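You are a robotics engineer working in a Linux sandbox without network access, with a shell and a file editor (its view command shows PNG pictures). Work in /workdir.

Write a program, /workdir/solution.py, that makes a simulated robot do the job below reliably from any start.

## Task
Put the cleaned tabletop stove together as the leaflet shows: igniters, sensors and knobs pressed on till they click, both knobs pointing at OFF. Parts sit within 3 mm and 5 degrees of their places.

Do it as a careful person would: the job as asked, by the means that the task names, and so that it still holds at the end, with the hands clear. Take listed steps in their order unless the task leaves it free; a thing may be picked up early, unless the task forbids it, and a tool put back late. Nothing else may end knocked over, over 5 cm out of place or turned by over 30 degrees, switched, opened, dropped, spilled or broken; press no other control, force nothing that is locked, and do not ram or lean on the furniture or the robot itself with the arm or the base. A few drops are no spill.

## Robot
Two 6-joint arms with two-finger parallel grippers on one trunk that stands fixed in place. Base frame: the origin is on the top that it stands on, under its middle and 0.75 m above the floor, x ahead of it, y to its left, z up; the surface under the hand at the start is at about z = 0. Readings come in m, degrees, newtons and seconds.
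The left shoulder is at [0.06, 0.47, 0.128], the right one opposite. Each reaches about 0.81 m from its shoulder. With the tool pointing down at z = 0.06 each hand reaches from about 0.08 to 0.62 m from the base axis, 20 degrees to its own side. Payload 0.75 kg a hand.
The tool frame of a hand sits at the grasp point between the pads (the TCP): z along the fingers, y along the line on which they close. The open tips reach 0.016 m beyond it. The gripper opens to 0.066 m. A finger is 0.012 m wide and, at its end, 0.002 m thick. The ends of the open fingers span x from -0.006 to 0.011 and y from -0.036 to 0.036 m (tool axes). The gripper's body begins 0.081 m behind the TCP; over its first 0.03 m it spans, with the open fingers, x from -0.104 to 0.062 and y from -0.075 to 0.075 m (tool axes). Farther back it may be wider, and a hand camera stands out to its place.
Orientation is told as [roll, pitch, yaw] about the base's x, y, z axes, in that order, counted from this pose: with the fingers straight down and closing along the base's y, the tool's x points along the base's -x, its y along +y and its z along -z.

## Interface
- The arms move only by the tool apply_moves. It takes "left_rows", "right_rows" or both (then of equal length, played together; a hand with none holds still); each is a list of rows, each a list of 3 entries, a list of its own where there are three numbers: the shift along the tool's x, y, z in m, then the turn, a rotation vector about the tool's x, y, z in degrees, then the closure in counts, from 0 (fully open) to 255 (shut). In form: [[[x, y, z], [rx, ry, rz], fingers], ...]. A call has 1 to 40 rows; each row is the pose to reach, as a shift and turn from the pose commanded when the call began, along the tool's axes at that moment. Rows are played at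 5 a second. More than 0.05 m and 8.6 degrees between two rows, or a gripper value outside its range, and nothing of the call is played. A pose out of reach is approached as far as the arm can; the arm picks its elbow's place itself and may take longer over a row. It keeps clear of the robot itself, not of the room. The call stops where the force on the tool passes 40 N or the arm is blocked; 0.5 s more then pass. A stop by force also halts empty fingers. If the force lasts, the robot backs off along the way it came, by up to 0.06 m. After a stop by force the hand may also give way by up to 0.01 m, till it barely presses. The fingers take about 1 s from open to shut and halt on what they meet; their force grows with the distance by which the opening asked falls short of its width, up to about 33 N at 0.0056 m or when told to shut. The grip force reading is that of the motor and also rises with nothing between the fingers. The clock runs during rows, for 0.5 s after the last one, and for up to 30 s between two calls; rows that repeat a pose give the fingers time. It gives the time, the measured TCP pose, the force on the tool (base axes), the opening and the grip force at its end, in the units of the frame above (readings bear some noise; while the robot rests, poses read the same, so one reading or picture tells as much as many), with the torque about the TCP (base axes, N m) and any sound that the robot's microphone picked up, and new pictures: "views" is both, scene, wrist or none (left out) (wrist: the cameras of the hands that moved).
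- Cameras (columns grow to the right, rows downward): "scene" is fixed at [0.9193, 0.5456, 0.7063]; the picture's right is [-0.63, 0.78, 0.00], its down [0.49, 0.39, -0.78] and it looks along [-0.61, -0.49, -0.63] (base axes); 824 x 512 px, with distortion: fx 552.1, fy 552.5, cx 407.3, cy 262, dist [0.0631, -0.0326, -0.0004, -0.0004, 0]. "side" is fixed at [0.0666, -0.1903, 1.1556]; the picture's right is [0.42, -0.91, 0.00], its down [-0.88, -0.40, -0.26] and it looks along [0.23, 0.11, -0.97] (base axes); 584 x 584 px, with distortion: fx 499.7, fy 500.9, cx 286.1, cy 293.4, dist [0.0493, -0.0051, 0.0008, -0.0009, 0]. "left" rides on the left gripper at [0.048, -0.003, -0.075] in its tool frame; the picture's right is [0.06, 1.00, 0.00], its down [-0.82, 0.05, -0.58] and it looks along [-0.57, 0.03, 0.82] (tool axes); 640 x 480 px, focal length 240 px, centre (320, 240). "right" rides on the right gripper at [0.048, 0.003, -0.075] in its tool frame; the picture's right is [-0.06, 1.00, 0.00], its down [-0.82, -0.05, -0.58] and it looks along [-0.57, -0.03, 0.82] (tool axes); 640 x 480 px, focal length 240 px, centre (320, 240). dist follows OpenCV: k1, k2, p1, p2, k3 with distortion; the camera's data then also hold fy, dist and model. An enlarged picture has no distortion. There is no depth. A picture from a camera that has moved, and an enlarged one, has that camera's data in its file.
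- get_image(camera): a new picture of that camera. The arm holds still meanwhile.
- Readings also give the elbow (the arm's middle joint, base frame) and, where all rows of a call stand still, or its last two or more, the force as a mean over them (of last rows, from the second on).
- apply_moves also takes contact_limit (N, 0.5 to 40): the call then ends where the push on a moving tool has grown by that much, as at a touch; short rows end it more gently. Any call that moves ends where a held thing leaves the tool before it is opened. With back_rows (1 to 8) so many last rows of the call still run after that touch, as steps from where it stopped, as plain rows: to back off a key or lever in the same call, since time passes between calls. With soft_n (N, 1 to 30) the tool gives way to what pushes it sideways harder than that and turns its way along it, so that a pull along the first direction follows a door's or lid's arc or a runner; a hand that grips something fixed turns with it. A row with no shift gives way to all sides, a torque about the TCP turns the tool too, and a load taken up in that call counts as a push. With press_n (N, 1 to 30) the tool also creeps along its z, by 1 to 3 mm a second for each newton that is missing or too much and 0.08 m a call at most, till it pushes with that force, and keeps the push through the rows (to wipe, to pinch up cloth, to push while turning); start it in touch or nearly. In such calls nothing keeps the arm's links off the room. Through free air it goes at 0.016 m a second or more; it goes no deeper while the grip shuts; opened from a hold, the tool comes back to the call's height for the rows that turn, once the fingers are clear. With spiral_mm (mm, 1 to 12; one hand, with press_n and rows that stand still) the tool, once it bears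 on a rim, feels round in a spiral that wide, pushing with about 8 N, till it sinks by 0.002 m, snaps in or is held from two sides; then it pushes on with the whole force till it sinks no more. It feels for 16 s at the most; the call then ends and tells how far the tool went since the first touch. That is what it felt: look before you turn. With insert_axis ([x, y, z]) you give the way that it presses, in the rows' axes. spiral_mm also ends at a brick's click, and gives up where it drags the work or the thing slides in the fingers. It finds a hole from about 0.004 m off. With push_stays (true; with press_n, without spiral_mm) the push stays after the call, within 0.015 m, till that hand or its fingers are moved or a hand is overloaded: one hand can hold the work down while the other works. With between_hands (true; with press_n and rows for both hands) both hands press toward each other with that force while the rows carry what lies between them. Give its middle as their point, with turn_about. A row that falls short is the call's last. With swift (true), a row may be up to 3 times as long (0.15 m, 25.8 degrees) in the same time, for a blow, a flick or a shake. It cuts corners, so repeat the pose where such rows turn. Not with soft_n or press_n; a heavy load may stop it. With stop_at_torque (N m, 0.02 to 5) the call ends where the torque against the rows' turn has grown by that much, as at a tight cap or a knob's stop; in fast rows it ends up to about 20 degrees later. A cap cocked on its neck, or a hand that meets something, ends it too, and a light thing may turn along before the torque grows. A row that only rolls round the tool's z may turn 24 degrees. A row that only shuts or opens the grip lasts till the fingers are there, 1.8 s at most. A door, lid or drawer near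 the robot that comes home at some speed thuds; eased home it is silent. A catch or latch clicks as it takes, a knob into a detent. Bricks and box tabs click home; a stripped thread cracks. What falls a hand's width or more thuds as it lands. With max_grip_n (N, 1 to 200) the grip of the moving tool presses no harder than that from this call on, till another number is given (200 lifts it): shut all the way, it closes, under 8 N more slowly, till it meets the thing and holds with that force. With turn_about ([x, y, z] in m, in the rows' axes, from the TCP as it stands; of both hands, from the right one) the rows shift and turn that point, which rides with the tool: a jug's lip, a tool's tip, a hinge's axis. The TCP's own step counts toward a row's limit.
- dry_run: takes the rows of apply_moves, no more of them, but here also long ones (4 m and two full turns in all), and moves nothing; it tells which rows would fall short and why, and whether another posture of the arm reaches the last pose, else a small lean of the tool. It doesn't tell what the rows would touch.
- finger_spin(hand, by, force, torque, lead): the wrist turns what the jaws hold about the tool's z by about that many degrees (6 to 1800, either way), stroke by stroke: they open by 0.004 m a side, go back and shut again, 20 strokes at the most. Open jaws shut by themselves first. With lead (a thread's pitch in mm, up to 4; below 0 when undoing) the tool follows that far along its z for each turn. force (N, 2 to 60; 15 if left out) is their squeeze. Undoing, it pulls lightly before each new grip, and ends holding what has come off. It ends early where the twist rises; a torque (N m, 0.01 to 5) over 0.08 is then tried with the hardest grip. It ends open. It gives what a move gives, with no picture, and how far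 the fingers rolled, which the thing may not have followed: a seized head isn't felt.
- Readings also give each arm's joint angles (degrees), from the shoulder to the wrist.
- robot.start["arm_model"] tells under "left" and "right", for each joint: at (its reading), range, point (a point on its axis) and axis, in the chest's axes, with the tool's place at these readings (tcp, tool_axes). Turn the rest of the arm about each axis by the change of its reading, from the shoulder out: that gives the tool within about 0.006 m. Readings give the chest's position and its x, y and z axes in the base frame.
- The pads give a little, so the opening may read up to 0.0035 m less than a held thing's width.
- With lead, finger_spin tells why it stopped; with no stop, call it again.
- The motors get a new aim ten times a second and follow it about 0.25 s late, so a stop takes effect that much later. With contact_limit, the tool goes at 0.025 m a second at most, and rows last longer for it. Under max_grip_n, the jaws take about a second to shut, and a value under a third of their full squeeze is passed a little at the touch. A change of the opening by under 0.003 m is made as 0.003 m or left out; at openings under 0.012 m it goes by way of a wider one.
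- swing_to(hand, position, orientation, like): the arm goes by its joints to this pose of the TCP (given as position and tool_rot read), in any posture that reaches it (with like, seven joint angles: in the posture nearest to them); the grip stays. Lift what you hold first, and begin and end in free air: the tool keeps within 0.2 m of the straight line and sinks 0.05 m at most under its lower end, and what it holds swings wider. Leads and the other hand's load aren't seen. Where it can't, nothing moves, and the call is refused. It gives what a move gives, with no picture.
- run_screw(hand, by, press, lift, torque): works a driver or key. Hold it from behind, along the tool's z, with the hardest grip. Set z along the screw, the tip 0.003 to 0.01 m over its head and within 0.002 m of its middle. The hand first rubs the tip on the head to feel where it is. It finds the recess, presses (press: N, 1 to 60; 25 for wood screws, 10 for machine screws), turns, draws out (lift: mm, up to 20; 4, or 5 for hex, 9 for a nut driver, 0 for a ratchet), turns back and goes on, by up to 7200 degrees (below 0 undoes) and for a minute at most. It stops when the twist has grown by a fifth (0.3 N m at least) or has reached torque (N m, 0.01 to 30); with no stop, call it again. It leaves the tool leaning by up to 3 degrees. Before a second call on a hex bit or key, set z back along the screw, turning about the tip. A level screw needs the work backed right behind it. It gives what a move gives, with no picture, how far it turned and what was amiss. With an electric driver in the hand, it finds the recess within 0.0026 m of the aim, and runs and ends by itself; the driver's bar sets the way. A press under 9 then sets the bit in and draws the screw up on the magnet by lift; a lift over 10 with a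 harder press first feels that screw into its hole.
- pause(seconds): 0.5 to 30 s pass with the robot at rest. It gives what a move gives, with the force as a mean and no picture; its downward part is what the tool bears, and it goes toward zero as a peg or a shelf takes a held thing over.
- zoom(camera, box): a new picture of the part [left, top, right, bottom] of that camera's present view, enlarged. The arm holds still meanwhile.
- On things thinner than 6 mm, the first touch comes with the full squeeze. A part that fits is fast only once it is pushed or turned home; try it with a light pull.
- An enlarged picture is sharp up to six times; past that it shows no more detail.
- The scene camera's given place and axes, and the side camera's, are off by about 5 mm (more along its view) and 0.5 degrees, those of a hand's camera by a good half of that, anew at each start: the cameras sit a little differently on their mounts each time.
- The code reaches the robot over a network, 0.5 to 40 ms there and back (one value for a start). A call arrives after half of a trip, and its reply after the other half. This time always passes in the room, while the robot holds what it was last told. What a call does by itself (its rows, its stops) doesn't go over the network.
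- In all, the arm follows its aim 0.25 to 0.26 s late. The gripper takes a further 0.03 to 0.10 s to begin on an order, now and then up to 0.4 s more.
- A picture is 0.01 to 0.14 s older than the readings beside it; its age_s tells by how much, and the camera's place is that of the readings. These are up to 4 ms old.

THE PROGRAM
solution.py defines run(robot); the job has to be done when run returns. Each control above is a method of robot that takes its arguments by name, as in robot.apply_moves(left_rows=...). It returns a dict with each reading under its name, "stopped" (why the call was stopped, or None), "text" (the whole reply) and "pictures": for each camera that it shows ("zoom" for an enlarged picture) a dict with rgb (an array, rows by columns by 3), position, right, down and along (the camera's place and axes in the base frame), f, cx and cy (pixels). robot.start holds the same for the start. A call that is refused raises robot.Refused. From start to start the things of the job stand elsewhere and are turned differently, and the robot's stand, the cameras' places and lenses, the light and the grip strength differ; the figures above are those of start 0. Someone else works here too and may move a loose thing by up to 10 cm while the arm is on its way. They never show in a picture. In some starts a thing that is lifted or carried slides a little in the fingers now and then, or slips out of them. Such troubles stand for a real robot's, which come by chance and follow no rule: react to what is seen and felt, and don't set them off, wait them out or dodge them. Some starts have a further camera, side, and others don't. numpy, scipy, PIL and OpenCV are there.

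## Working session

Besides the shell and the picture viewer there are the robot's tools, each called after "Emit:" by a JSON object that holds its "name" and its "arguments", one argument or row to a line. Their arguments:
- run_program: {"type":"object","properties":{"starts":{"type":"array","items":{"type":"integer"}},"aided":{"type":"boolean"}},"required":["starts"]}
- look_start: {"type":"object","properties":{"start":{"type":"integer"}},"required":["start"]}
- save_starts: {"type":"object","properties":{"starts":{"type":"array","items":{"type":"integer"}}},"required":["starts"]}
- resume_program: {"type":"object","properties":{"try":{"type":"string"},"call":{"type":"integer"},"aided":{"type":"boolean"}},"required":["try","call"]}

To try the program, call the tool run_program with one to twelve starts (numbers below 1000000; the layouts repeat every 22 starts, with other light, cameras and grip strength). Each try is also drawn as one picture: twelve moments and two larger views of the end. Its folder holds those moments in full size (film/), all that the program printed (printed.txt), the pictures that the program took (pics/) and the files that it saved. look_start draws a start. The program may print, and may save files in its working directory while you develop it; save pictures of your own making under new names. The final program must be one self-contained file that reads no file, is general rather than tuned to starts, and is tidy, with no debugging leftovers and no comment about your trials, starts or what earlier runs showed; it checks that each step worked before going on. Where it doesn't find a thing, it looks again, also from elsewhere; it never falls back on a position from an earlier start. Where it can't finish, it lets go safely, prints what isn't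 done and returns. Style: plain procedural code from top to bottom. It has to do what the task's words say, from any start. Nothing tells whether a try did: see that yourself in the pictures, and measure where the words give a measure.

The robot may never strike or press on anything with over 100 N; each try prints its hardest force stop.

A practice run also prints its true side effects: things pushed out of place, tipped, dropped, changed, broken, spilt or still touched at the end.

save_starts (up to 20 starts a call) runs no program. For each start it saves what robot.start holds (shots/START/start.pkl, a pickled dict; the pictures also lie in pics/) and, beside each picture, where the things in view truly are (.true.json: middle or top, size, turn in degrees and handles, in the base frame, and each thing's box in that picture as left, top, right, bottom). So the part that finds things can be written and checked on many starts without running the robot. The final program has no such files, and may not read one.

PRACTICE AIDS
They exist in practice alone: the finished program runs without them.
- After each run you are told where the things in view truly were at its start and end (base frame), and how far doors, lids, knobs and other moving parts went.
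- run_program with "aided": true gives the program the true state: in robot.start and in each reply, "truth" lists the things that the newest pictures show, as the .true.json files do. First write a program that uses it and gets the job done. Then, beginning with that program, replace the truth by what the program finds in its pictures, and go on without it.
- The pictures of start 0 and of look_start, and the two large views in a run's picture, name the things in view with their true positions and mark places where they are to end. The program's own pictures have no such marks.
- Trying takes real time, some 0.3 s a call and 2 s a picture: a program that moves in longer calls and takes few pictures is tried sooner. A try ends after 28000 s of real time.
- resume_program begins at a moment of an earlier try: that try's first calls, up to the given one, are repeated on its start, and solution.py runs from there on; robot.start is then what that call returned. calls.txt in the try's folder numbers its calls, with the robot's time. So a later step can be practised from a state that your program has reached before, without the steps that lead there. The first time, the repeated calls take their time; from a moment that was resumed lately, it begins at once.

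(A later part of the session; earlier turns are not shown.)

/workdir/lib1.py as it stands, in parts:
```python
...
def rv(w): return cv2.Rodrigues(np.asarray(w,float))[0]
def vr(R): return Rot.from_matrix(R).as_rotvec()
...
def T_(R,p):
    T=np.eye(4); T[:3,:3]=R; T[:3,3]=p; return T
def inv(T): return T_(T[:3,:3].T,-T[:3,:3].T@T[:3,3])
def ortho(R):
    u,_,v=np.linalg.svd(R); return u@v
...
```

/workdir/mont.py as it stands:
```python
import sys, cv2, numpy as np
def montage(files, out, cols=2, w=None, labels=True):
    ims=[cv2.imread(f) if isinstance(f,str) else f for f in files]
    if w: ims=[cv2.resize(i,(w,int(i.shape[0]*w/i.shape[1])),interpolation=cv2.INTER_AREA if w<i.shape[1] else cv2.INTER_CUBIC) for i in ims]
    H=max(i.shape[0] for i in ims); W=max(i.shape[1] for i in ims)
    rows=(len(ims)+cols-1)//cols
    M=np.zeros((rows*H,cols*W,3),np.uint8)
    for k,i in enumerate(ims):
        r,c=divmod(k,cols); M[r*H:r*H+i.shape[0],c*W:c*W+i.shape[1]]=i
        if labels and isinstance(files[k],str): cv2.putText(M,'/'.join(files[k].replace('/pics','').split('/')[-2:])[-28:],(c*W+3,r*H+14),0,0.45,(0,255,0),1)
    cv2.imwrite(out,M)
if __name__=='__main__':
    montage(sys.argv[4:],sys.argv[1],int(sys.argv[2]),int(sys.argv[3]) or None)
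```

Emit:
{"name": "run_program", "arguments": {
  "starts": [0],
  "aided": true
}}

```text
start 0: the program ran to its end; ended at 88 s after 131 calls; force stops 0; side effects: none; picture: runs/005_start0/film.png
truly, at the start (base frame, m): drip ring middle [0.502, 0.245, 0.008], turned -85.0 degrees; large burner base middle [0.244, 0.388, 0.014], turned -118.0 degrees; large flame ring middle [0.341, 0.398, 0.008], turned -87.0 degrees; large burner cap middle [0.323, 0.48, 0.007], turned -78.0 degrees; pan support middle [0.268, 0.241, 0.034], turned -89.0 degrees; knob bezel middle [0.122, 0.071, 0.004], turned -58.0 degrees; drip ring middle [0.527, -0.347, 0.008], turned -93.0 degrees; small burner base middle [0.277, -0.49, 0.014], turned -106.0 degrees; small flame ring middle [0.357, -0.485, 0.008], turned -74.0 degrees; small burner cap middle [0.443, -0.473, 0.007], turned -85.0 degrees; pan support middle [0.205, -0.351, 0.034], turned -95.0 degrees; knob bezel middle [0.325, -0.337, 0.004], turned -101.0 degrees; igniter middle [0.183, -0.075, 0.017], turned -176.0 degrees; flame sensor middle [0.186, 0.012, 0.017], turned -143.0 degrees; stove knob middle [0.213, 0.071, 0.013], turned -121.0 degrees; igniter middle [0.246, -0.048, 0.017], turned -175.0 degrees
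truly, at the end (base frame, m): drip ring middle [0.502, 0.245, 0.008], turned -85.0 degrees; large burner base middle [0.244, 0.388, 0.014], turned -118.0 degrees; large flame ring middle [0.341, 0.398, 0.008], turned -87.0 degrees; large burner cap middle [0.323, 0.48, 0.007], turned -78.0 degrees; pan support middle [0.268, 0.241, 0.034], turned -89.0 degrees; knob bezel middle [0.122, 0.071, 0.004], turned -58.0 degrees; drip ring middle [0.527, -0.347, 0.008], turned -93.0 degrees; small burner base middle [0.277, -0.49, 0.014], turned -106.0 degrees; small flame ring middle [0.357, -0.485, 0.008], turned -74.0 degrees; small burner cap middle [0.443, -0.473, 0.007], turned -85.0 degrees; pan support middle [0.205, -0.351, 0.034], turned -95.0 degrees; knob bezel middle [0.325, -0.337, 0.004], turned -101.0 degrees; igniter middle [0.183, -0.075, 0.017], turned -176.0 degrees; flame sensor middle [0.186, 0.012, 0.017], turned -143.0 degrees; stove knob middle [0.213, 0.071, 0.013], turned -121.0 degrees; igniter middle [0.246, -0.048, 0.017], turned -175.0 degrees
T [0.13, -0.05, 0.0] gap 0.0659 0.1 None
 right t 62.2 p [0.4401, -0.0004, 0.1164] q [50.93 37.36 58.25  0.36 62.04 -1.2 ] q-qc [ 0.02  2.46 -0.48 -0.18  0.62  0.09] F [4.8, 5.2, 1.1] T [-0.05, 0.06, -0.02] gap 0.0659 0.1 None
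 right t 64.2 p [0.3593, -0.1372, 0.1253] q [48.1  20.24 82.1  -0.1  79.22 -0.13] q-qc [ 0.35  1.91 -0.04 -0.1  -0.37  0.17] F [3.9, 3.8, -0.4] T [0.1, 0.0, 0.02] gap 0.0659 0.1 None
 right t 65.3 p [0.358, -0.1391, 0.1616] q [48.06 19.25 76.6  -0.1  86.6  -0.18] q-qc [ 0.32  1.89  0.72 -0.11 -0.21  0.12] F [-0.1, 0.4, -2.2] T [0.05, -0.03, -0.03] gap 0.0659 0.0 None
 right t 67.5 p [0.3587, -0.1387, 0.1348] q [48.02 19.21 81.81 -0.06 80.01 47.48] q-qc [ 0.28  0.89 -0.33 -0.1   0.44 -0.21] F [1.3, 1.3, 1.2] T [-0.07, 0.08, 0.01] gap 0.0659 0.1 None
 right t 69.9 p [0.3595, -0.0249, 0.1316] q [56.19 31.41 63.2  -0.3  76.75  1.3 ] q-qc [-0.23  0.16  1.2  -0.05 -0.06 -0.11] F [-2.4, -4.4, -1.1] T [-0.08, 0.01, -0.03] gap 0.0659 0.1 None
 right t 72.3 p [0.2996, -0.1401, 0.1108] q [ 62.49   7.99 105.05 -20.1   60.59  71.43] q-qc [-0.05  1.44 -0.25  0.3   0.32 -0.03] F [2.6, 2.8, -0.2] T [0.08, 0.04, 0.01] gap 0.0659 0.1 None
 right t 73.7 p [0.251, -0.1427, 0.102] q [ 76.6    4.55 116.57 -40.14  58.36  97.83] q-qc [-0.56  0.89  0.23  0.7  -0.29 -0.8 ] F [-0.1, 3.6, -0.5] T [-0.05, 0.03, -0.06] gap 0.0659 0.0 None
 right t 75.5 p [0.2489, -0.1441, 0.1553] q [59.83  5.33 97.44  0.21 78.17 59.44] q-qc [-0.25  0.02  0.9   0.17 -0.01 -0.59] F [-1.6, -3.1, -1.0] T [0.04, -0.07, 0.0] gap 0.0659 0.0 None
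 right t 78.1 p [0.2518, -0.0247, 0.1537] q [66.59 26.92 66.01  0.34 88.2   6.73] q-qc [-0.55  0.08  1.07  0.33 -0.09 -0.36] F [-1.5, -5.2, -0.8] T [0.09, -0.01, 0.01] gap 0.0659 0.0 None
 right t 80.9 p [0.4376, -0.2527, 0.1318] q [ 21.69  12.56  94.42  19.67  68.   -74.61] q-qc [-0.09  0.63  0.57 -0.34  0.18  0.24] F [-3.3, -1.6, -0.2] T [-0.07, -0.08, -0.04] gap 0.0659 0.1 None
 right t 82.3 p [0.4407, -0.2501, 0.1816] q [ 21.71  12.12  85.29  18.93  78.37 -71.15] q-qc [-0.07  2.25  0.23  0.03  0.3  -0.08] F [-0.8, 1.2, -1.7] T [0.06, -0.07, 0.0] gap 0.0659 0.0 None
 right t 84.8 p [0.3621, -0.2014, 0.2741] q [ 41.45  10.7   67.39   0.43 103.    11.2 ] q-qc [-0.55  0.65  0.26  0.42  0.13 -0.76] F [-3.0, -2.4, -1.6] T [0.1, -0.01, 0.01] gap 0.0659 0.1 None
 right t 87.4 p [0.3022, -0.4488, 0.2139] q [  4.91 -21.02 114.07   0.11  88.3    4.55] q-qc [ 0.15  1.36  0.07  0.1  -0.13 -0.15] F [3.3, 0.8, 2.1] T [0.01, 0.09, 0.01] gap 0.0659 0.2 None
```

```bash
cd /workdir; python3 mont.py tmp/a.png 5 384 runs/005_start0/pics/0[1-9]?_left.png;  python3 mont.py tmp/b.png 2 0 runs/005_start0/pics/00[79]_zoom.png runs/005_start0/pics/008_zoom.png runs/005_start0/pics/010_zoom.png
```

```text
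(no output)
```

View /workdir/tmp/a.png

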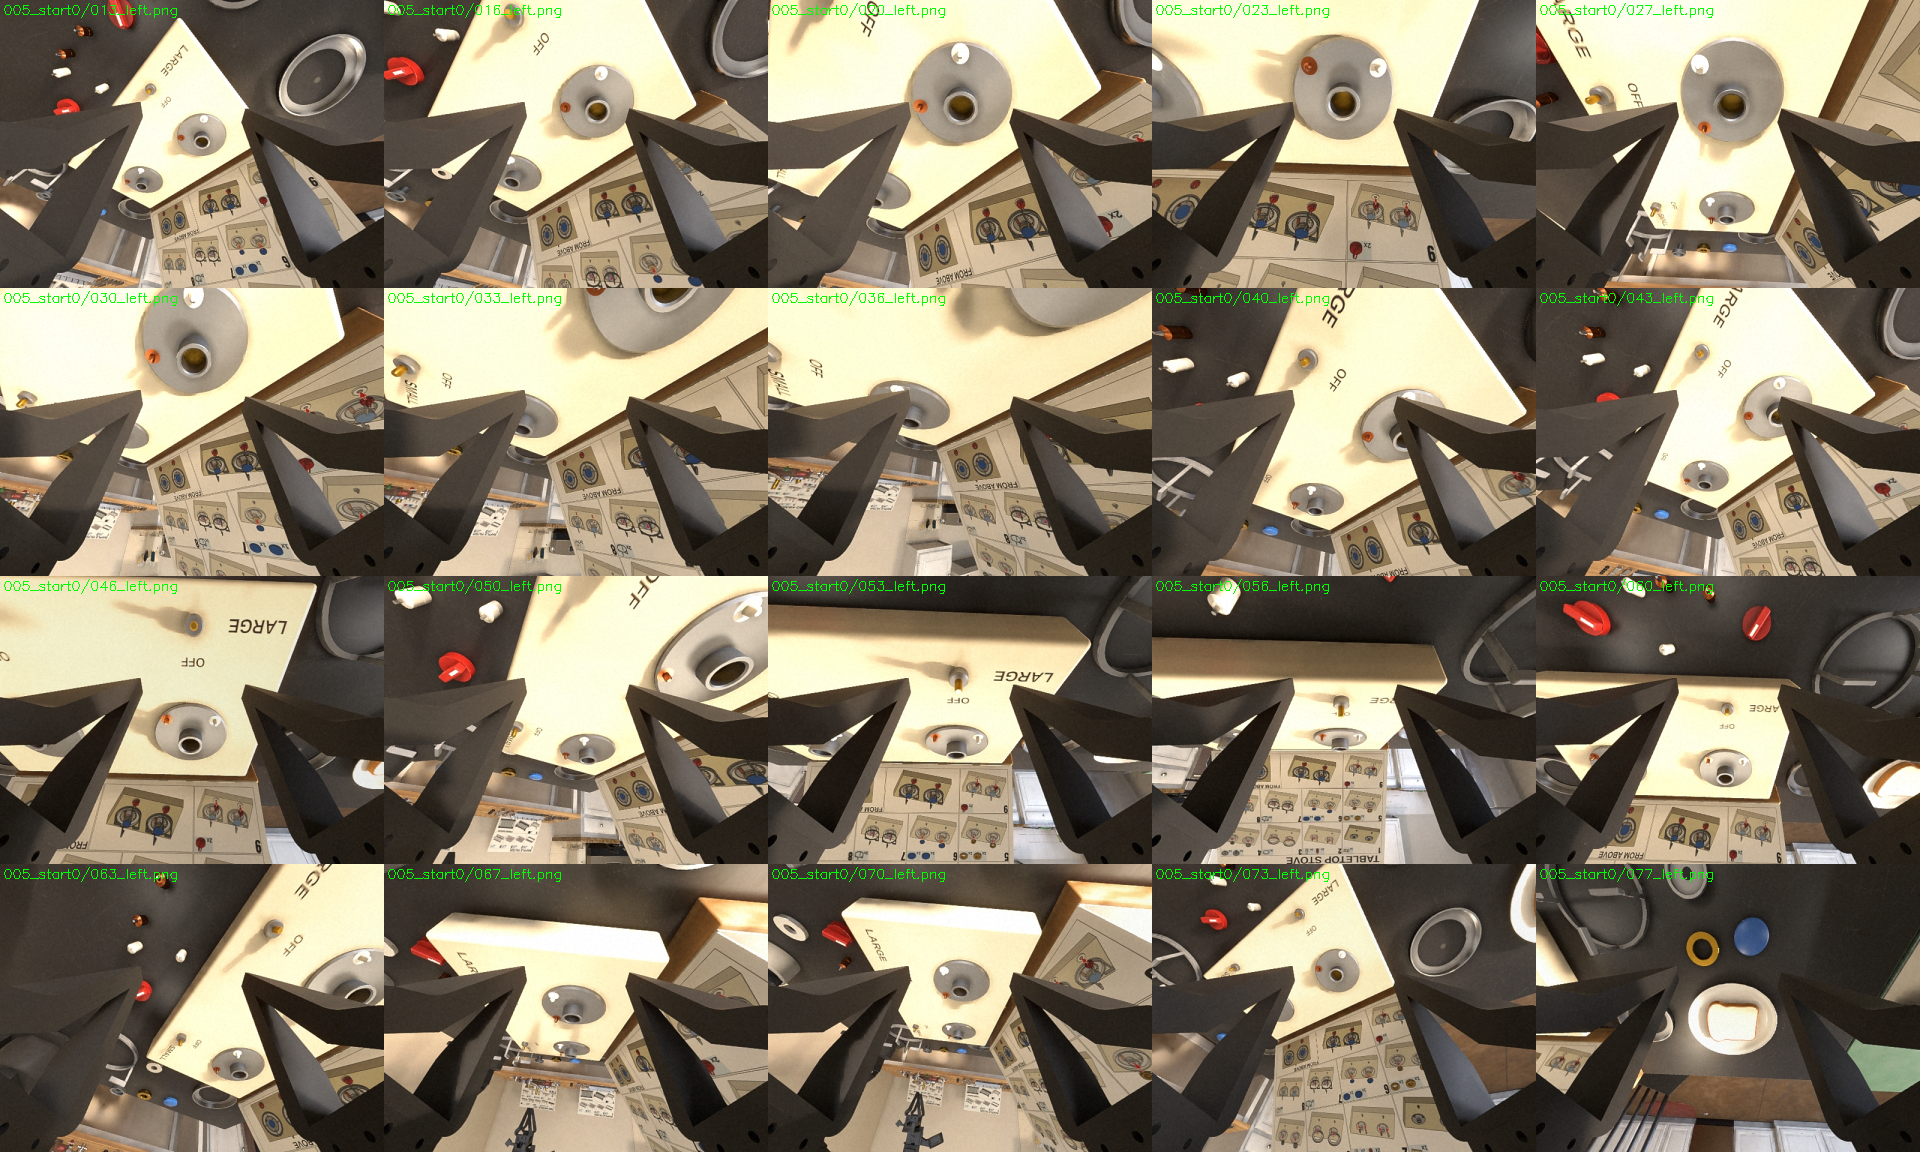

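View /workdir/tmp/b.png

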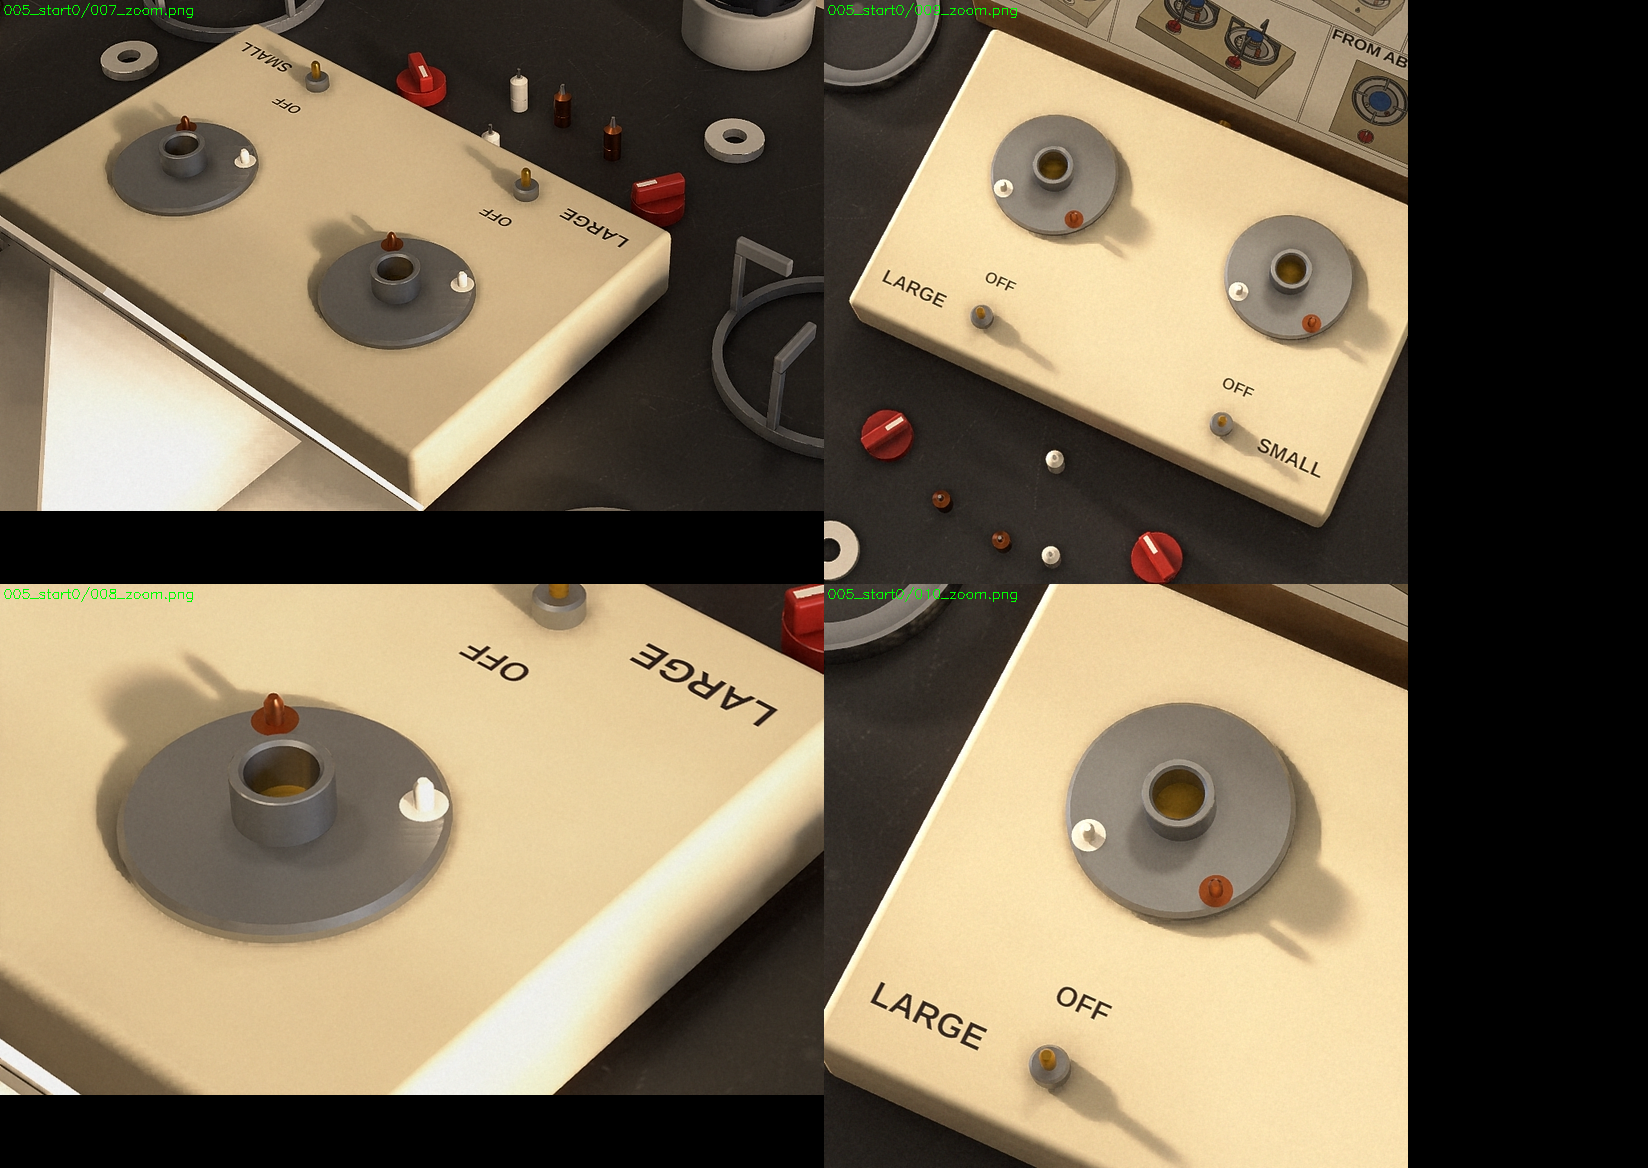

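```bash
cd /workdir; cat > tri.py <<'E'
from lib1 import *
import json
def ld(f):
    d=json.load(open(f+'.json')); d={k:(np.array(v) if isinstance(v,list) else v) for k,v in d.items()}; d['rgb']=cv2.imread(f+'.png')[:,:,::-1]; return d
def ray(p,uv):
    d=p['along']+p['right']*(uv[0]-p['cx'])/p['f']+p['down']*(uv[1]-p['cy'])/p['f']; return d/np.linalg.norm(d)
def tri(obs):
    A=np.zeros((3,3));b=np.zeros(3)
    for p,uv in obs:
        d=ray(p,uv); M=np.eye(3)-np.outer(d,d); A+=M;b+=M@p['position']
    X=np.linalg.solve(A,b); return X,[np.linalg.norm(np.cross(X-p['position'],ray(p,uv))) for p,uv in obs]
if __name__=='__main__':
    a=ld('runs/005_start0/pics/007_zoom'); b=ld('runs/005_start0/pics/009_zoom')
    for n,u,v in [('Lred',(392,244),(250,219)),('Lwhite',(462,284),(179,188)),('Sred',(186,126),(487,323)),('Swhite',(245,160),(414,292)),('Ltube',(395,265),(229,163)),('Stube',(183,143),(468,267)),('Lstem',(526,170),(157,311)),('Sstem',(316,63),(398,419)),('c nl',(668,234),(27,299)),('c fl',(411,455),(171,31)),('c nr',(254,27),(503,516)),('ign .183 -.075 .034',(519,69),(227,551)),('sens .186 .012 .034',(613,117),(117,497)),('ign .246 -.048',(490,125),(231,455)),('OFF L',(496,217),(176,283)),('OFF S',(286,105),(414,388))]:
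        print(n,*tri([(a,u),(b,v)]))
E
python3 tri.py
```

```text
Lred [0.3993 0.014  0.0623] [np.float64(0.0030663303982864398), np.float64(0.0030663303982864003)]
Lwhite [0.3998 0.0697 0.0625] [np.float64(0.002371975575690507), np.float64(0.002371975575690512)]
Sred [ 0.3977 -0.1688  0.0624] [np.float64(0.0044082073031854975), np.float64(0.004408207303185489)]
Swhite [ 0.3978 -0.1135  0.0617] [np.float64(0.0039026244461802637), np.float64(0.003902624446180231)]
Ltube [0.4257 0.0421 0.0798] [np.float64(0.0029698152508670634), np.float64(0.0029698152508669273)]
Stube [ 0.424  -0.1405  0.0781] [np.float64(0.005304655328378534), np.float64(0.005304655328378487)]
Lstem [0.3078 0.0416 0.0746] [np.float64(0.002903338759220016), np.float64(0.002903338759220153)]
Sstem [ 0.3065 -0.1405  0.074 ] [np.float64(0.004255154366090269), np.float64(0.004255154366090504)]
c nl [0.2826 0.1323 0.0551] [np.float64(0.001598996627287439), np.float64(0.0015989966272874254)]
c fl [0.5102 0.1302 0.0566] [np.float64(0.002211944492096624), np.float64(0.0022119444920965757)]
c nr [ 0.2792 -0.2322  0.0504] [np.float64(0.004675232761663884), np.float64(0.004675232761664041)]
ign .183 -.075 .034 [ 0.1813 -0.0689  0.0316] [np.float64(0.0038698121430931582), np.float64(0.003869812143093092)]
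sens .186 .012 .034 [0.1841 0.0167 0.0311] [np.float64(0.0029626248378319246), np.float64(0.0029626248378318743)]
ign .246 -.048 [ 0.2438 -0.0426  0.0316] [np.float64(0.003560315657962693), np.float64(0.003560315657962657)]
OFF L [0.3364 0.0419 0.0562] [np.float64(0.002410429260578037), np.float64(0.0024104292605779763)]
OFF S [ 0.3356 -0.1411  0.0559] [np.float64(0.00396057084543843), np.float64(0.003960570845438458)]
```

```bash
cd /workdir; cat > ba.py <<'E'
from lib1 import *
from scipy.optimize import least_squares
from scipy.ndimage import gaussian_filter1d
def campose(p): return T_(ortho(np.array([p['right'],p['down'],p['along']]).T),p['position'])
def pj(p,C,X):
    Y=(X-C[:3,3])@C[:3,:3]; return np.stack([p['cx']+p['f']*Y[...,0]/Y[...,2],p['cy']+p['f']*Y[...,1]/Y[...,2]],-1),Y[...,2]
def circ(c,r,z,n=48):
    a=np.arange(n)*2*np.pi/n; return np.stack([c[0]+r*np.cos(a),c[1]+r*np.sin(a),np.full(n,z)],-1)
def profiles(img,uv,n,L,step=0.5):
    s=np.arange(-L,L+1e-6,step); t=np.stack([-n[:,1],n[:,0]],-1)
    out=0
    for k in(-1,0,1):
        q=(uv[:,None]+s[None,:,None]*n[:,None]+k*t[:,None]-0.5).astype(np.float32)
        out=out+cv2.remap(img,q[...,0],q[...,1],cv2.INTER_LINEAR,borderMode=cv2.BORDER_REPLICATE)/3
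    return s,out
E
cat > blob.py <<'E'
from ba import *
D=pickle.load(open('runs/005_start0/log.pkl','rb'))
L=[l for l in D['log'] if l['tag']=='full']
import mont
ims=[]
for l in L[:8]+L[20:28]:
    p=l['pic']; C=campose(p); im=p['rgb'][:,:,::-1].copy()
    for c in ([.427,.037],[.426,-.145]):
        for X in (circ(c,.045,.06),circ(np.add(c,[-.0275,.0275]),.007,.06),circ(np.add(c,[-.0275,-.0275]),.007,.06),circ(np.add(c,[-.117,0]),.008,.06)):
            uv,z=pj(p,C,X); cv2.polylines(im,[np.int32(uv)],True,(0,255,0))
    ims.append(im)
mont.montage(ims,'tmp/a.png',4,480)
E
python3 blob.py
```

```text
(no output)
```

View /workdir/tmp/a.png

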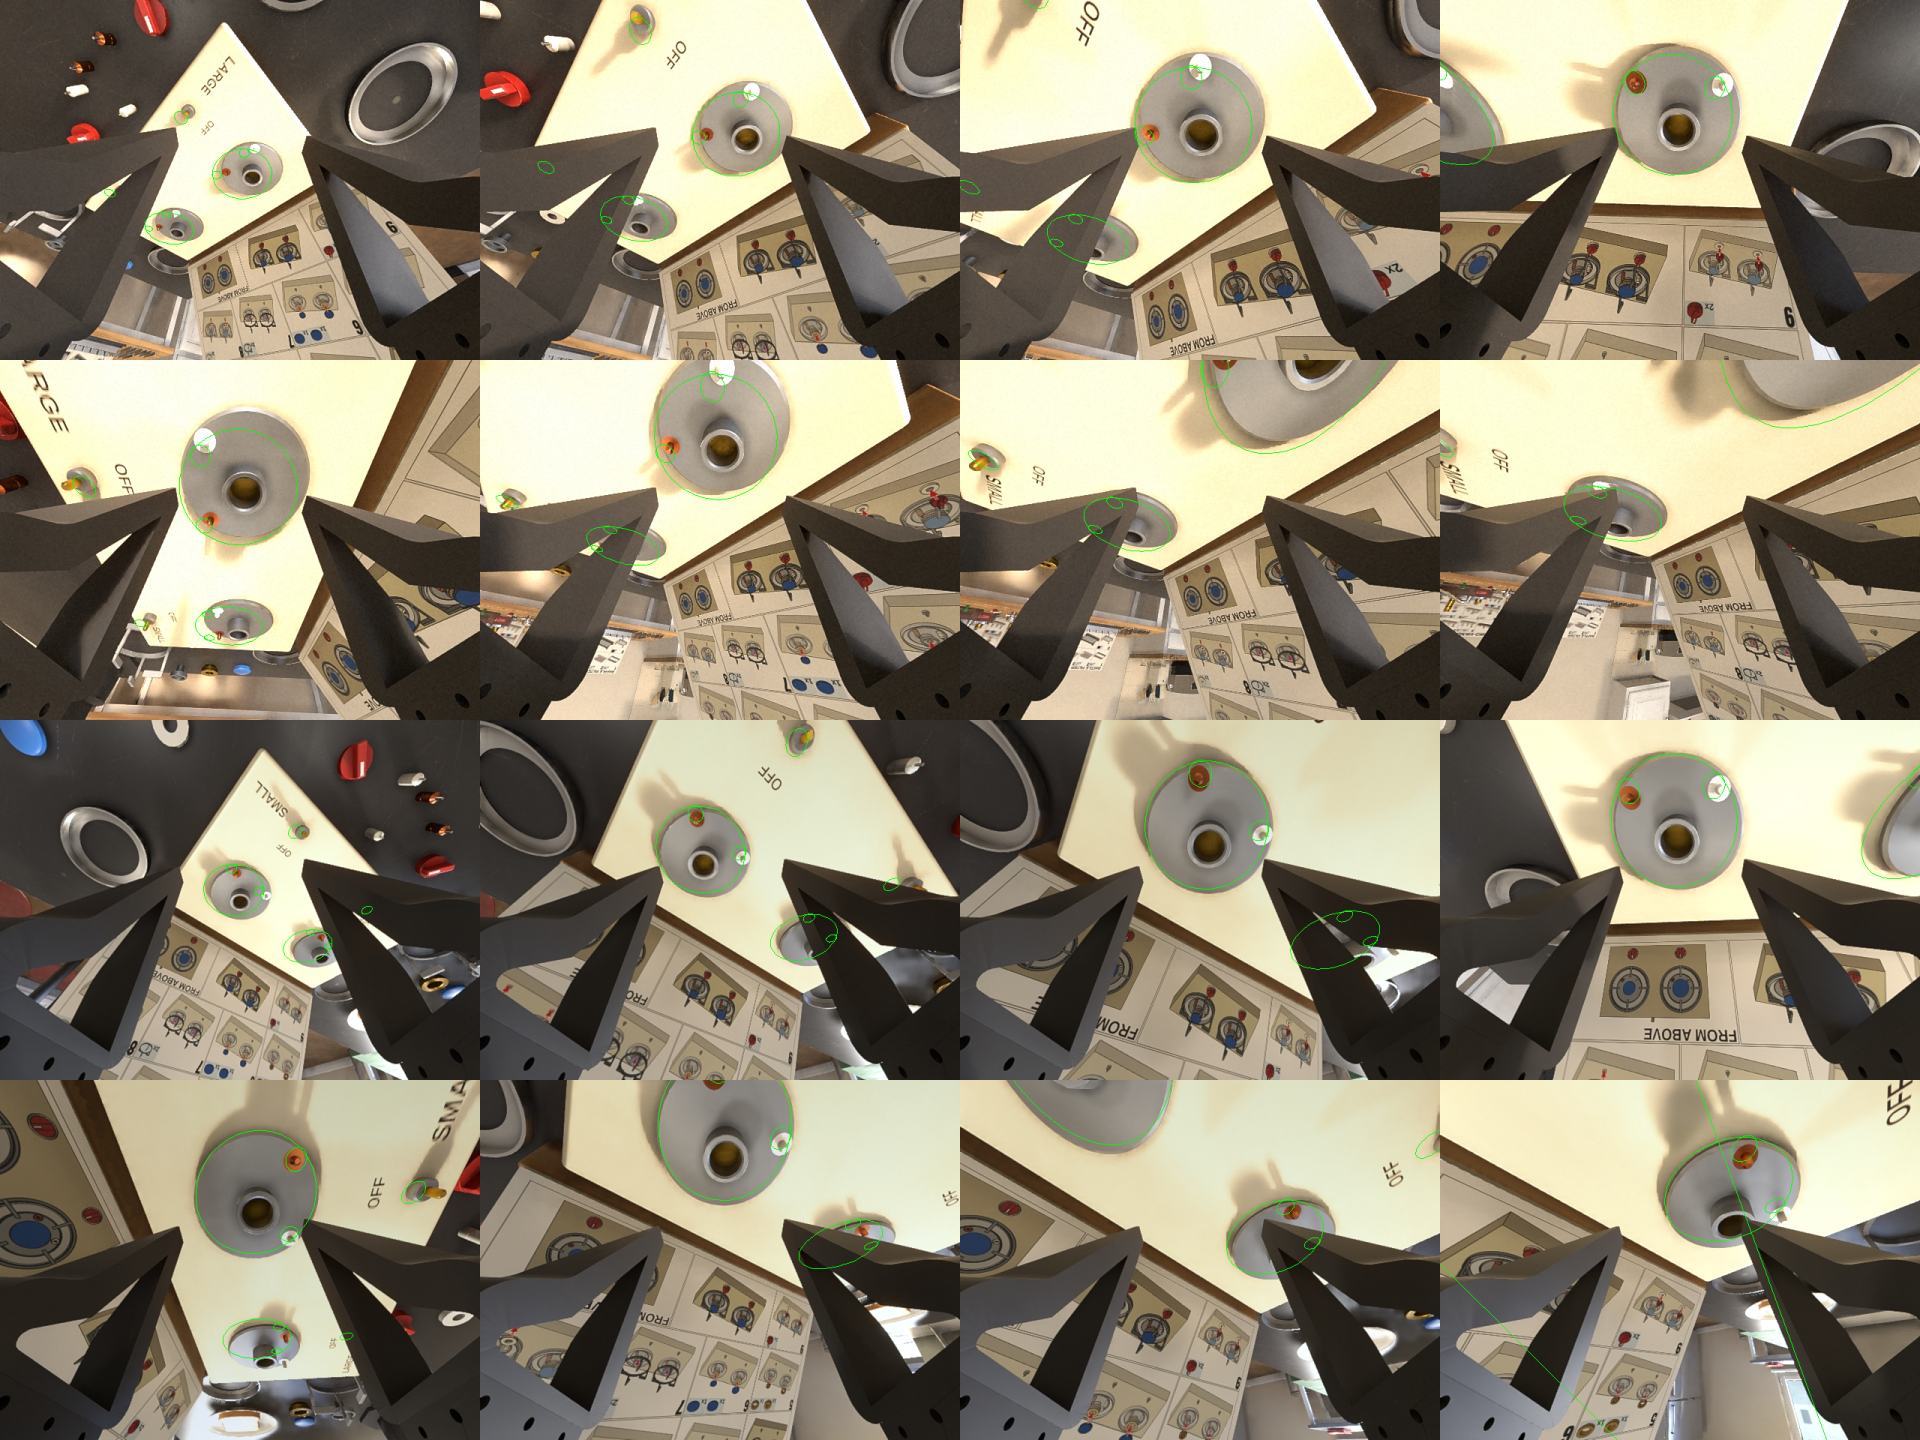

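```bash
cd /workdir; cat >> ba.py <<'E'
def resample(X,uv,step,closed=True):
    """indices (float) along polyline so that points are step px apart"""
    if closed: uv=np.vstack([uv,uv[:1]])
    s=np.r_[0,np.cumsum(np.linalg.norm(np.diff(uv,axis=0),axis=1))]
    n=int(np.clip(s[-1]/step,12,400)); t=(np.arange(n)+.5)*s[-1]/n
    i=np.clip(np.searchsorted(s,t)-1,0,len(uv)-2); f=(t-s[i])/np.maximum(s[i+1]-s[i],1e-9)
    return i,f
def hull_samples(p,C,X,step=5):
    """returns (i,j,f): sample = X[i]*(1-f)+X[j]*f ; outward normals"""
    uv,z=pj(p,C,X)
    ok=np.nonzero(z>0.01)[0]
    if len(ok)<len(X): 
        # use view-sphere projection toward centroid
        d=X.mean(0)-C[:3,3]; d/=np.linalg.norm(d)
        if ((X-C[:3,3])@d).min()<0.005: d=np.array([0,0,-1.])
        a=np.cross(d,[1,0.3,0.1]); a/=np.linalg.norm(a); b=np.cross(d,a)
        Y=X-C[:3,3]; uv=np.stack([Y@a,Y@b],-1)/(Y@d)[:,None]*p['f']
    h=cv2.convexHull(uv.astype(np.float32),returnPoints=False)[:,0]
    h2=np.roll(h,-1)
    i,f=resample(X[h],uv[h],step)
    I,J=h[i],h2[i]
    Pt=X[I]*(1-f[:,None])+X[J]*f[:,None]
    tn=X[J]-X[I]; tn/=np.linalg.norm(tn,axis=1)[:,None]+1e-12
    a,z=pj(p,C,Pt); b,_=pj(p,C,Pt+1e-4*tn); t=b-a; t/=np.linalg.norm(t,axis=1)[:,None]+1e-12
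    n=np.stack([t[:,1],-t[:,0]],-1)
    inn=X.mean(0)-Pt; c,_=pj(p,C,Pt+1e-3*inn); n*=-np.sign(((c-a)*n).sum(1))[:,None]
    H,W=p['rgb'].shape[:2]
    k=(z>0.02)&(a[:,0]>3)&(a[:,0]<W-3)&(a[:,1]>3)&(a[:,1]<H-3)
    return I[k],J[k],f[k],a[k],n[k]
def find_edges(img,uv,n,L,w,sig=1.0):
    s,pr=profiles(img,uv,n,L+3)
    g=gaussian_filter1d(pr@np.asarray(w,np.float32),sig*2,axis=1,order=1)*2
    g=g[:,6:-6]; s=s[6:-6]
    k=np.argmax(g*np.exp(-.5*(s/L)**2),1); r=np.arange(len(k)); k1=np.clip(k,1,len(s)-2)
    a,b,c=g[r,k1-1],g[r,k1],g[r,k1+1]
    d=s[k1]+np.clip(.5*(a-c)/np.minimum(a-2*b+c,-1e-6),-1,1)*.5
    return d,np.where(k==k1,b,0)
def to_full(p,uv): return np.stack([320+(uv[:,0]-p['cx'])*240.3/p['f'],240+(uv[:,1]-p['cy'])*240.3/p['f']],-1)
E
cat > ba1.py <<'E'
from ba import *
import mont, sys
D=pickle.load(open('runs/005_start0/log.pkl','rb'))
L=[l for l in D['log'] if l['tag'] in('full','zoom')]
views=[(L[i],L[i+1]) for i in range(0,len(L),2)]
views=views[:19]+views[20:39]
FM={}
for h in('left','right'):
    st=np.array([v[0]['pic']['rgb'].mean(2) for v in views if v[0]['cam']==h])
    m=(np.percentile(st,90,axis=0)<100).astype(np.uint8); m=cv2.morphologyEx(m,cv2.MORPH_OPEN,np.ones((3,3)))
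    M=np.zeros_like(m)
    for sl in (np.s_[:,:320],np.s_[:,320:]):
        t=np.zeros_like(m); t[sl]=m[sl]; t[:160]=0
        n,lab,stt,_=cv2.connectedComponentsWithStats(t); k=1+np.argmax(stt[1:,4])
        cv2.fillConvexPoly(M,cv2.convexHull(cv2.findNonZero((lab==k).astype(np.uint8))),1)
    FM[h]=cv2.dilate(M,np.ones((9,9)))
G=dict(half=.09,R=.045,zp=.005,ch=.001,px=-.0275,py=.0275,rd=.007,sx=-.117,rc=.0085,zc=.008,rt=.0115,zt=.022,x0=-.145,x1=.085,y1=.18,zb=-.055,fil=.004,px2=-.0275)
def shapes(g):
    out=[]
    for s in(1,-1):
        c=np.array([0,s*g['half']])
        out.append(('plate',np.vstack([circ(c,g['R'],0,96),circ(c,g['R'],g['zp']-g['ch'],96),circ(c,g['R']-g['ch'],g['zp'],96)]),[.8,.5,-.7]))
        out.append(('red',circ(c+[g['px'],-g['py']],g['rd'],g['zp']),[-1,.3,.9]))
        out.append(('white',circ(c+[g['px'],g['py']],g['rd'],g['zp']),[-.3,-.3,-.3]))
        out.append(('tube',circ(c,g['rt'],g['zt']),[.3,.3,.3]))
        cc=c+[g['sx'],0]
        out.append(('collar',np.vstack([circ(cc,g['rc'],0),circ(cc,g['rc'],g['zc']-.001),circ(cc,g['rc']-.001,g['zc'])]),[.8,.5,-.7]))
    B=[]; f=g['fil']
    for x,sx in((g['x0'],-1),(g['x1'],1)):
        for sy in(-1,1):
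            for z,sz in((0,1),(g['zb'],-1)):
                for a in np.radians([0,45,90]):
                    for b in np.radians([0,30,60,90]):
                        B.append([x-sx*f+sx*f*np.cos(a)*np.cos(b),sy*(g['y1']-f+f*np.sin(a)*np.cos(b)),z-sz*f+sz*f*np.sin(b)])
    out.append(('box',np.array(B),[-.3,-.3,-.2]))
    return out
def measure(v,C,g,Lpx,use=(0,1)):
    obs=[]
    for u in use:
        p=v[u]['pic']; img=p.setdefault('flt',p['rgb'].astype(np.float32)); zf=p['f']/240.3
        for k,(nm,X,w) in enumerate(shapes(g)):
            I,J,f,uv,n=hull_samples(p,C,X,4)
            if not len(I): continue
            q=np.clip(to_full(p,uv).astype(int),0,[639,479]); ok=FM[v[0]['cam']][q[:,1],q[:,0]]==0
            if u==0 and len(use)>1: ok&=~((q[:,0]>160)&(q[:,0]<480)&(q[:,1]<240))
            if not ok.any(): continue
            I,J,f,uv,n=I[ok],J[ok],f[ok],uv[ok],n[ok]
            l=Lpx*zf
            if nm in('red','white','collar','tube'): l=min(l,5*zf)
            d,st=find_edges(img,uv,n,l,w); ok=st>5
            obs.append((u,k,I[ok],J[ok],f[ok],uv[ok]+d[ok,None]*n[ok],n[ok]))
    return obs
def resid(v,C,sh,obs):
    out=[]
    for u,k,I,J,f,uv,n in obs:
        X=sh[k][1]; a,_=pj(v[u]['pic'],C,X[I]*(1-f[:,None])+X[J]*f[:,None]); out.append(((a-uv)*n).sum(1))
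    return np.concatenate(out)
def upd(C,x): return C@T_(rv(x[3:]),x[:3])
def fitpose(v,C,g,Ls=(14,10,6,4,3),use=(0,1)):
    sh=shapes(g)
    for l in Ls:
        obs=measure(v,C,g,l,use)
        r=least_squares(lambda x:np.r_[resid(v,upd(C,x),sh,obs),x[:3]/.005,x[3:]/.05],np.zeros(6),loss='cauchy',f_scale=l/5,x_scale=[.001]*3+[.01]*3)
        C=upd(C,r.x)
    e=resid(v,C,sh,obs)
    return C,(np.abs(e)<1).sum(),len(e)
def draw(v,C,g,u=0):
    p=v[u]['pic']; im=p['rgb'][:,:,::-1].copy()
    for nm,X,w in shapes(g):
        I,J,f,uv,n=hull_samples(p,C,X,4)
        for a in uv: im[int(a[1]),int(a[0])]=(255,0,0) if nm!='box' else (0,0,255)
    return im
W=T_(np.eye(3),[.427,-.054,.055])
if __name__=='__main__':
    Cs=[]; rng=np.random.default_rng(0); prev={}
    for v in views:
        C0=inv(W)@campose(v[0]['pic']); best=None; h=v[0]['cam']
        for t in range(8):
            x=np.r_[rng.normal(0,.004,3),rng.normal(0,.03,3)]*(t>0)
            Ci=upd(C0,x) if t!=1 or h not in prev else C0@prev[h]
            r=fitpose(v,Ci,G,use=(0,))
            if best is None or r[1]>best[1]: best=r
        prev[h]=inv(C0)@best[0]
        Cs.append(best[0]); print(h,best[1:],prev[h][:3,3]*1e3,np.degrees(vr(prev[h][:3,:3])),flush=True)
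    pickle.dump((Cs,G),open('tmp/Cs.pkl','wb'))
    mont.montage([draw(v,C,G) for v,C in zip(views,Cs)][::2],'tmp/a.png',5,400)
E
time python3 ba1.py
```

```text
left (np.int64(262), 338) [-4.7375  0.5074 13.9016] [-1.1865 -2.4829  0.5538]
left (np.int64(316), 412) [ 1.5702  0.5467 12.8   ] [-0.7223 -3.4724  0.0559]
left (np.int64(214), 320) [ 0.2391 -0.9529 11.3873] [-1.4574 -3.2733  0.6631]
left (np.int64(153), 236) [ 5.1216 -1.8898 11.4356] [-0.1893 -4.0456  0.3001]
left (np.int64(372), 470) [-1.1147  0.5117 12.4019] [-2.1828 -2.0591  1.2761]
left (np.int64(271), 323) [ 0.2316  0.8993 11.2102] [-1.0953 -2.4393 -0.2275]
left (np.int64(194), 241) [ 0.3667 -0.0909  9.4217] [-1.0103 -2.3917  0.2516]
left (np.int64(160), 183) [ 3.0441 -0.7637  8.7481] [-1.3258 -2.5728 -0.1572]
left (np.int64(312), 414) [-2.3102  1.9319 12.3262] [-1.3008 -2.4969  0.387 ]
left (np.int64(295), 393) [-2.5314  0.7595 13.2899] [-1.3354 -2.5145  0.6726]
left (np.int64(196), 278) [1.4457 1.5898 9.4239] [ 0.7898 -3.5076 -0.4555]
left (np.int64(259), 317) [-0.8779  1.4055 10.369 ] [-1.1492 -1.9287  0.3365]
left (np.int64(232), 293) [-0.8427  1.4934  5.9368] [ 1.3786 -2.0829 -0.0167]
left (np.int64(233), 286) [0.8685 0.382  1.1112] [ 1.49   -2.0706  0.0963]
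left (np.int64(231), 303) [-2.1692  1.5766  8.7914] [ 0.9001 -2.6904  0.4453]
left (np.int64(300), 372) [-1.5444  2.4324 11.1377] [-0.7941 -2.3772  0.728 ]
left (np.int64(309), 368) [-1.0313  3.713   9.3142] [-2.0184 -0.7889  1.2428]
left (np.int64(323), 362) [-0.8662  2.6866 11.3313] [-2.1837 -1.067   1.4628]
left (np.int64(249), 313) [-1.7399  2.3004 10.7139] [-1.6678 -3.4399  0.9603]
right (np.int64(264), 318) [ 4.7907  1.6045 10.1552] [ 1.3923 -3.0079  0.9186]
right (np.int64(342), 407) [3.0764 0.7234 9.3156] [ 1.4968 -2.5454  1.0421]
right (np.int64(182), 247) [ 4.3712 -0.8718  7.8935] [ 1.1861 -2.5965  0.7476]
right (np.int64(172), 232) [ 5.5268 -5.6616  5.8571] [-1.1616 -3.403   0.3726]
right (np.int64(275), 387) [2.7262 1.6543 8.5527] [ 2.3312 -1.6746  1.593 ]
right (np.int64(235), 284) [ 4.2297 -3.2794  8.6054] [ 1.2956 -1.9527  0.3348]
right (np.int64(245), 269) [ 1.0667 -2.0895  7.6867] [ 1.7435 -2.0665  1.0566]
right (np.int64(169), 247) [ 3.4962 -5.5368  5.9938] [ 1.2268 -2.4446  0.3049]
right (np.int64(331), 434) [3.3219 0.3154 8.5679] [ 1.2174 -2.6813  0.6633]
right (np.int64(324), 417) [3.1522 0.5178 8.9684] [ 1.2216 -2.7923  0.8527]
right (np.int64(177), 261) [ 5.4738 -3.7349  8.637 ] [-0.8787 -3.2508  0.5611]
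right (np.int64(280), 372) [ 2.2621 -2.7129  7.4223] [ 1.3392 -2.804   0.223 ]
right (np.int64(230), 286) [ 3.8825 -2.5497  5.6706] [-1.2254 -1.7768  0.4767]
right (np.int64(234), 284) [ 4.9676 -0.3304  0.8481] [-1.2916 -1.2871  0.7269]
right (np.int64(238), 298) [3.6466 0.2873 5.9825] [-0.6464 -2.5366  0.4826]
right (np.int64(254), 348) [4.4695 0.0937 9.8629] [ 1.4418 -3.9544  0.4223]
right (np.int64(273), 348) [3.1572 1.0156 7.5019] [ 2.4758 -0.4588  1.7329]
right (np.int64(295), 367) [ 4.253  -1.4375 10.2405] [ 2.2468 -0.9183  1.7306]
right (np.int64(259), 306) [ 8.3285 -3.5601 10.7442] [ 0.3748 -3.6073  0.8043]
real	0m31.034s
user	0m30.834s
sys	0m0.364s
```

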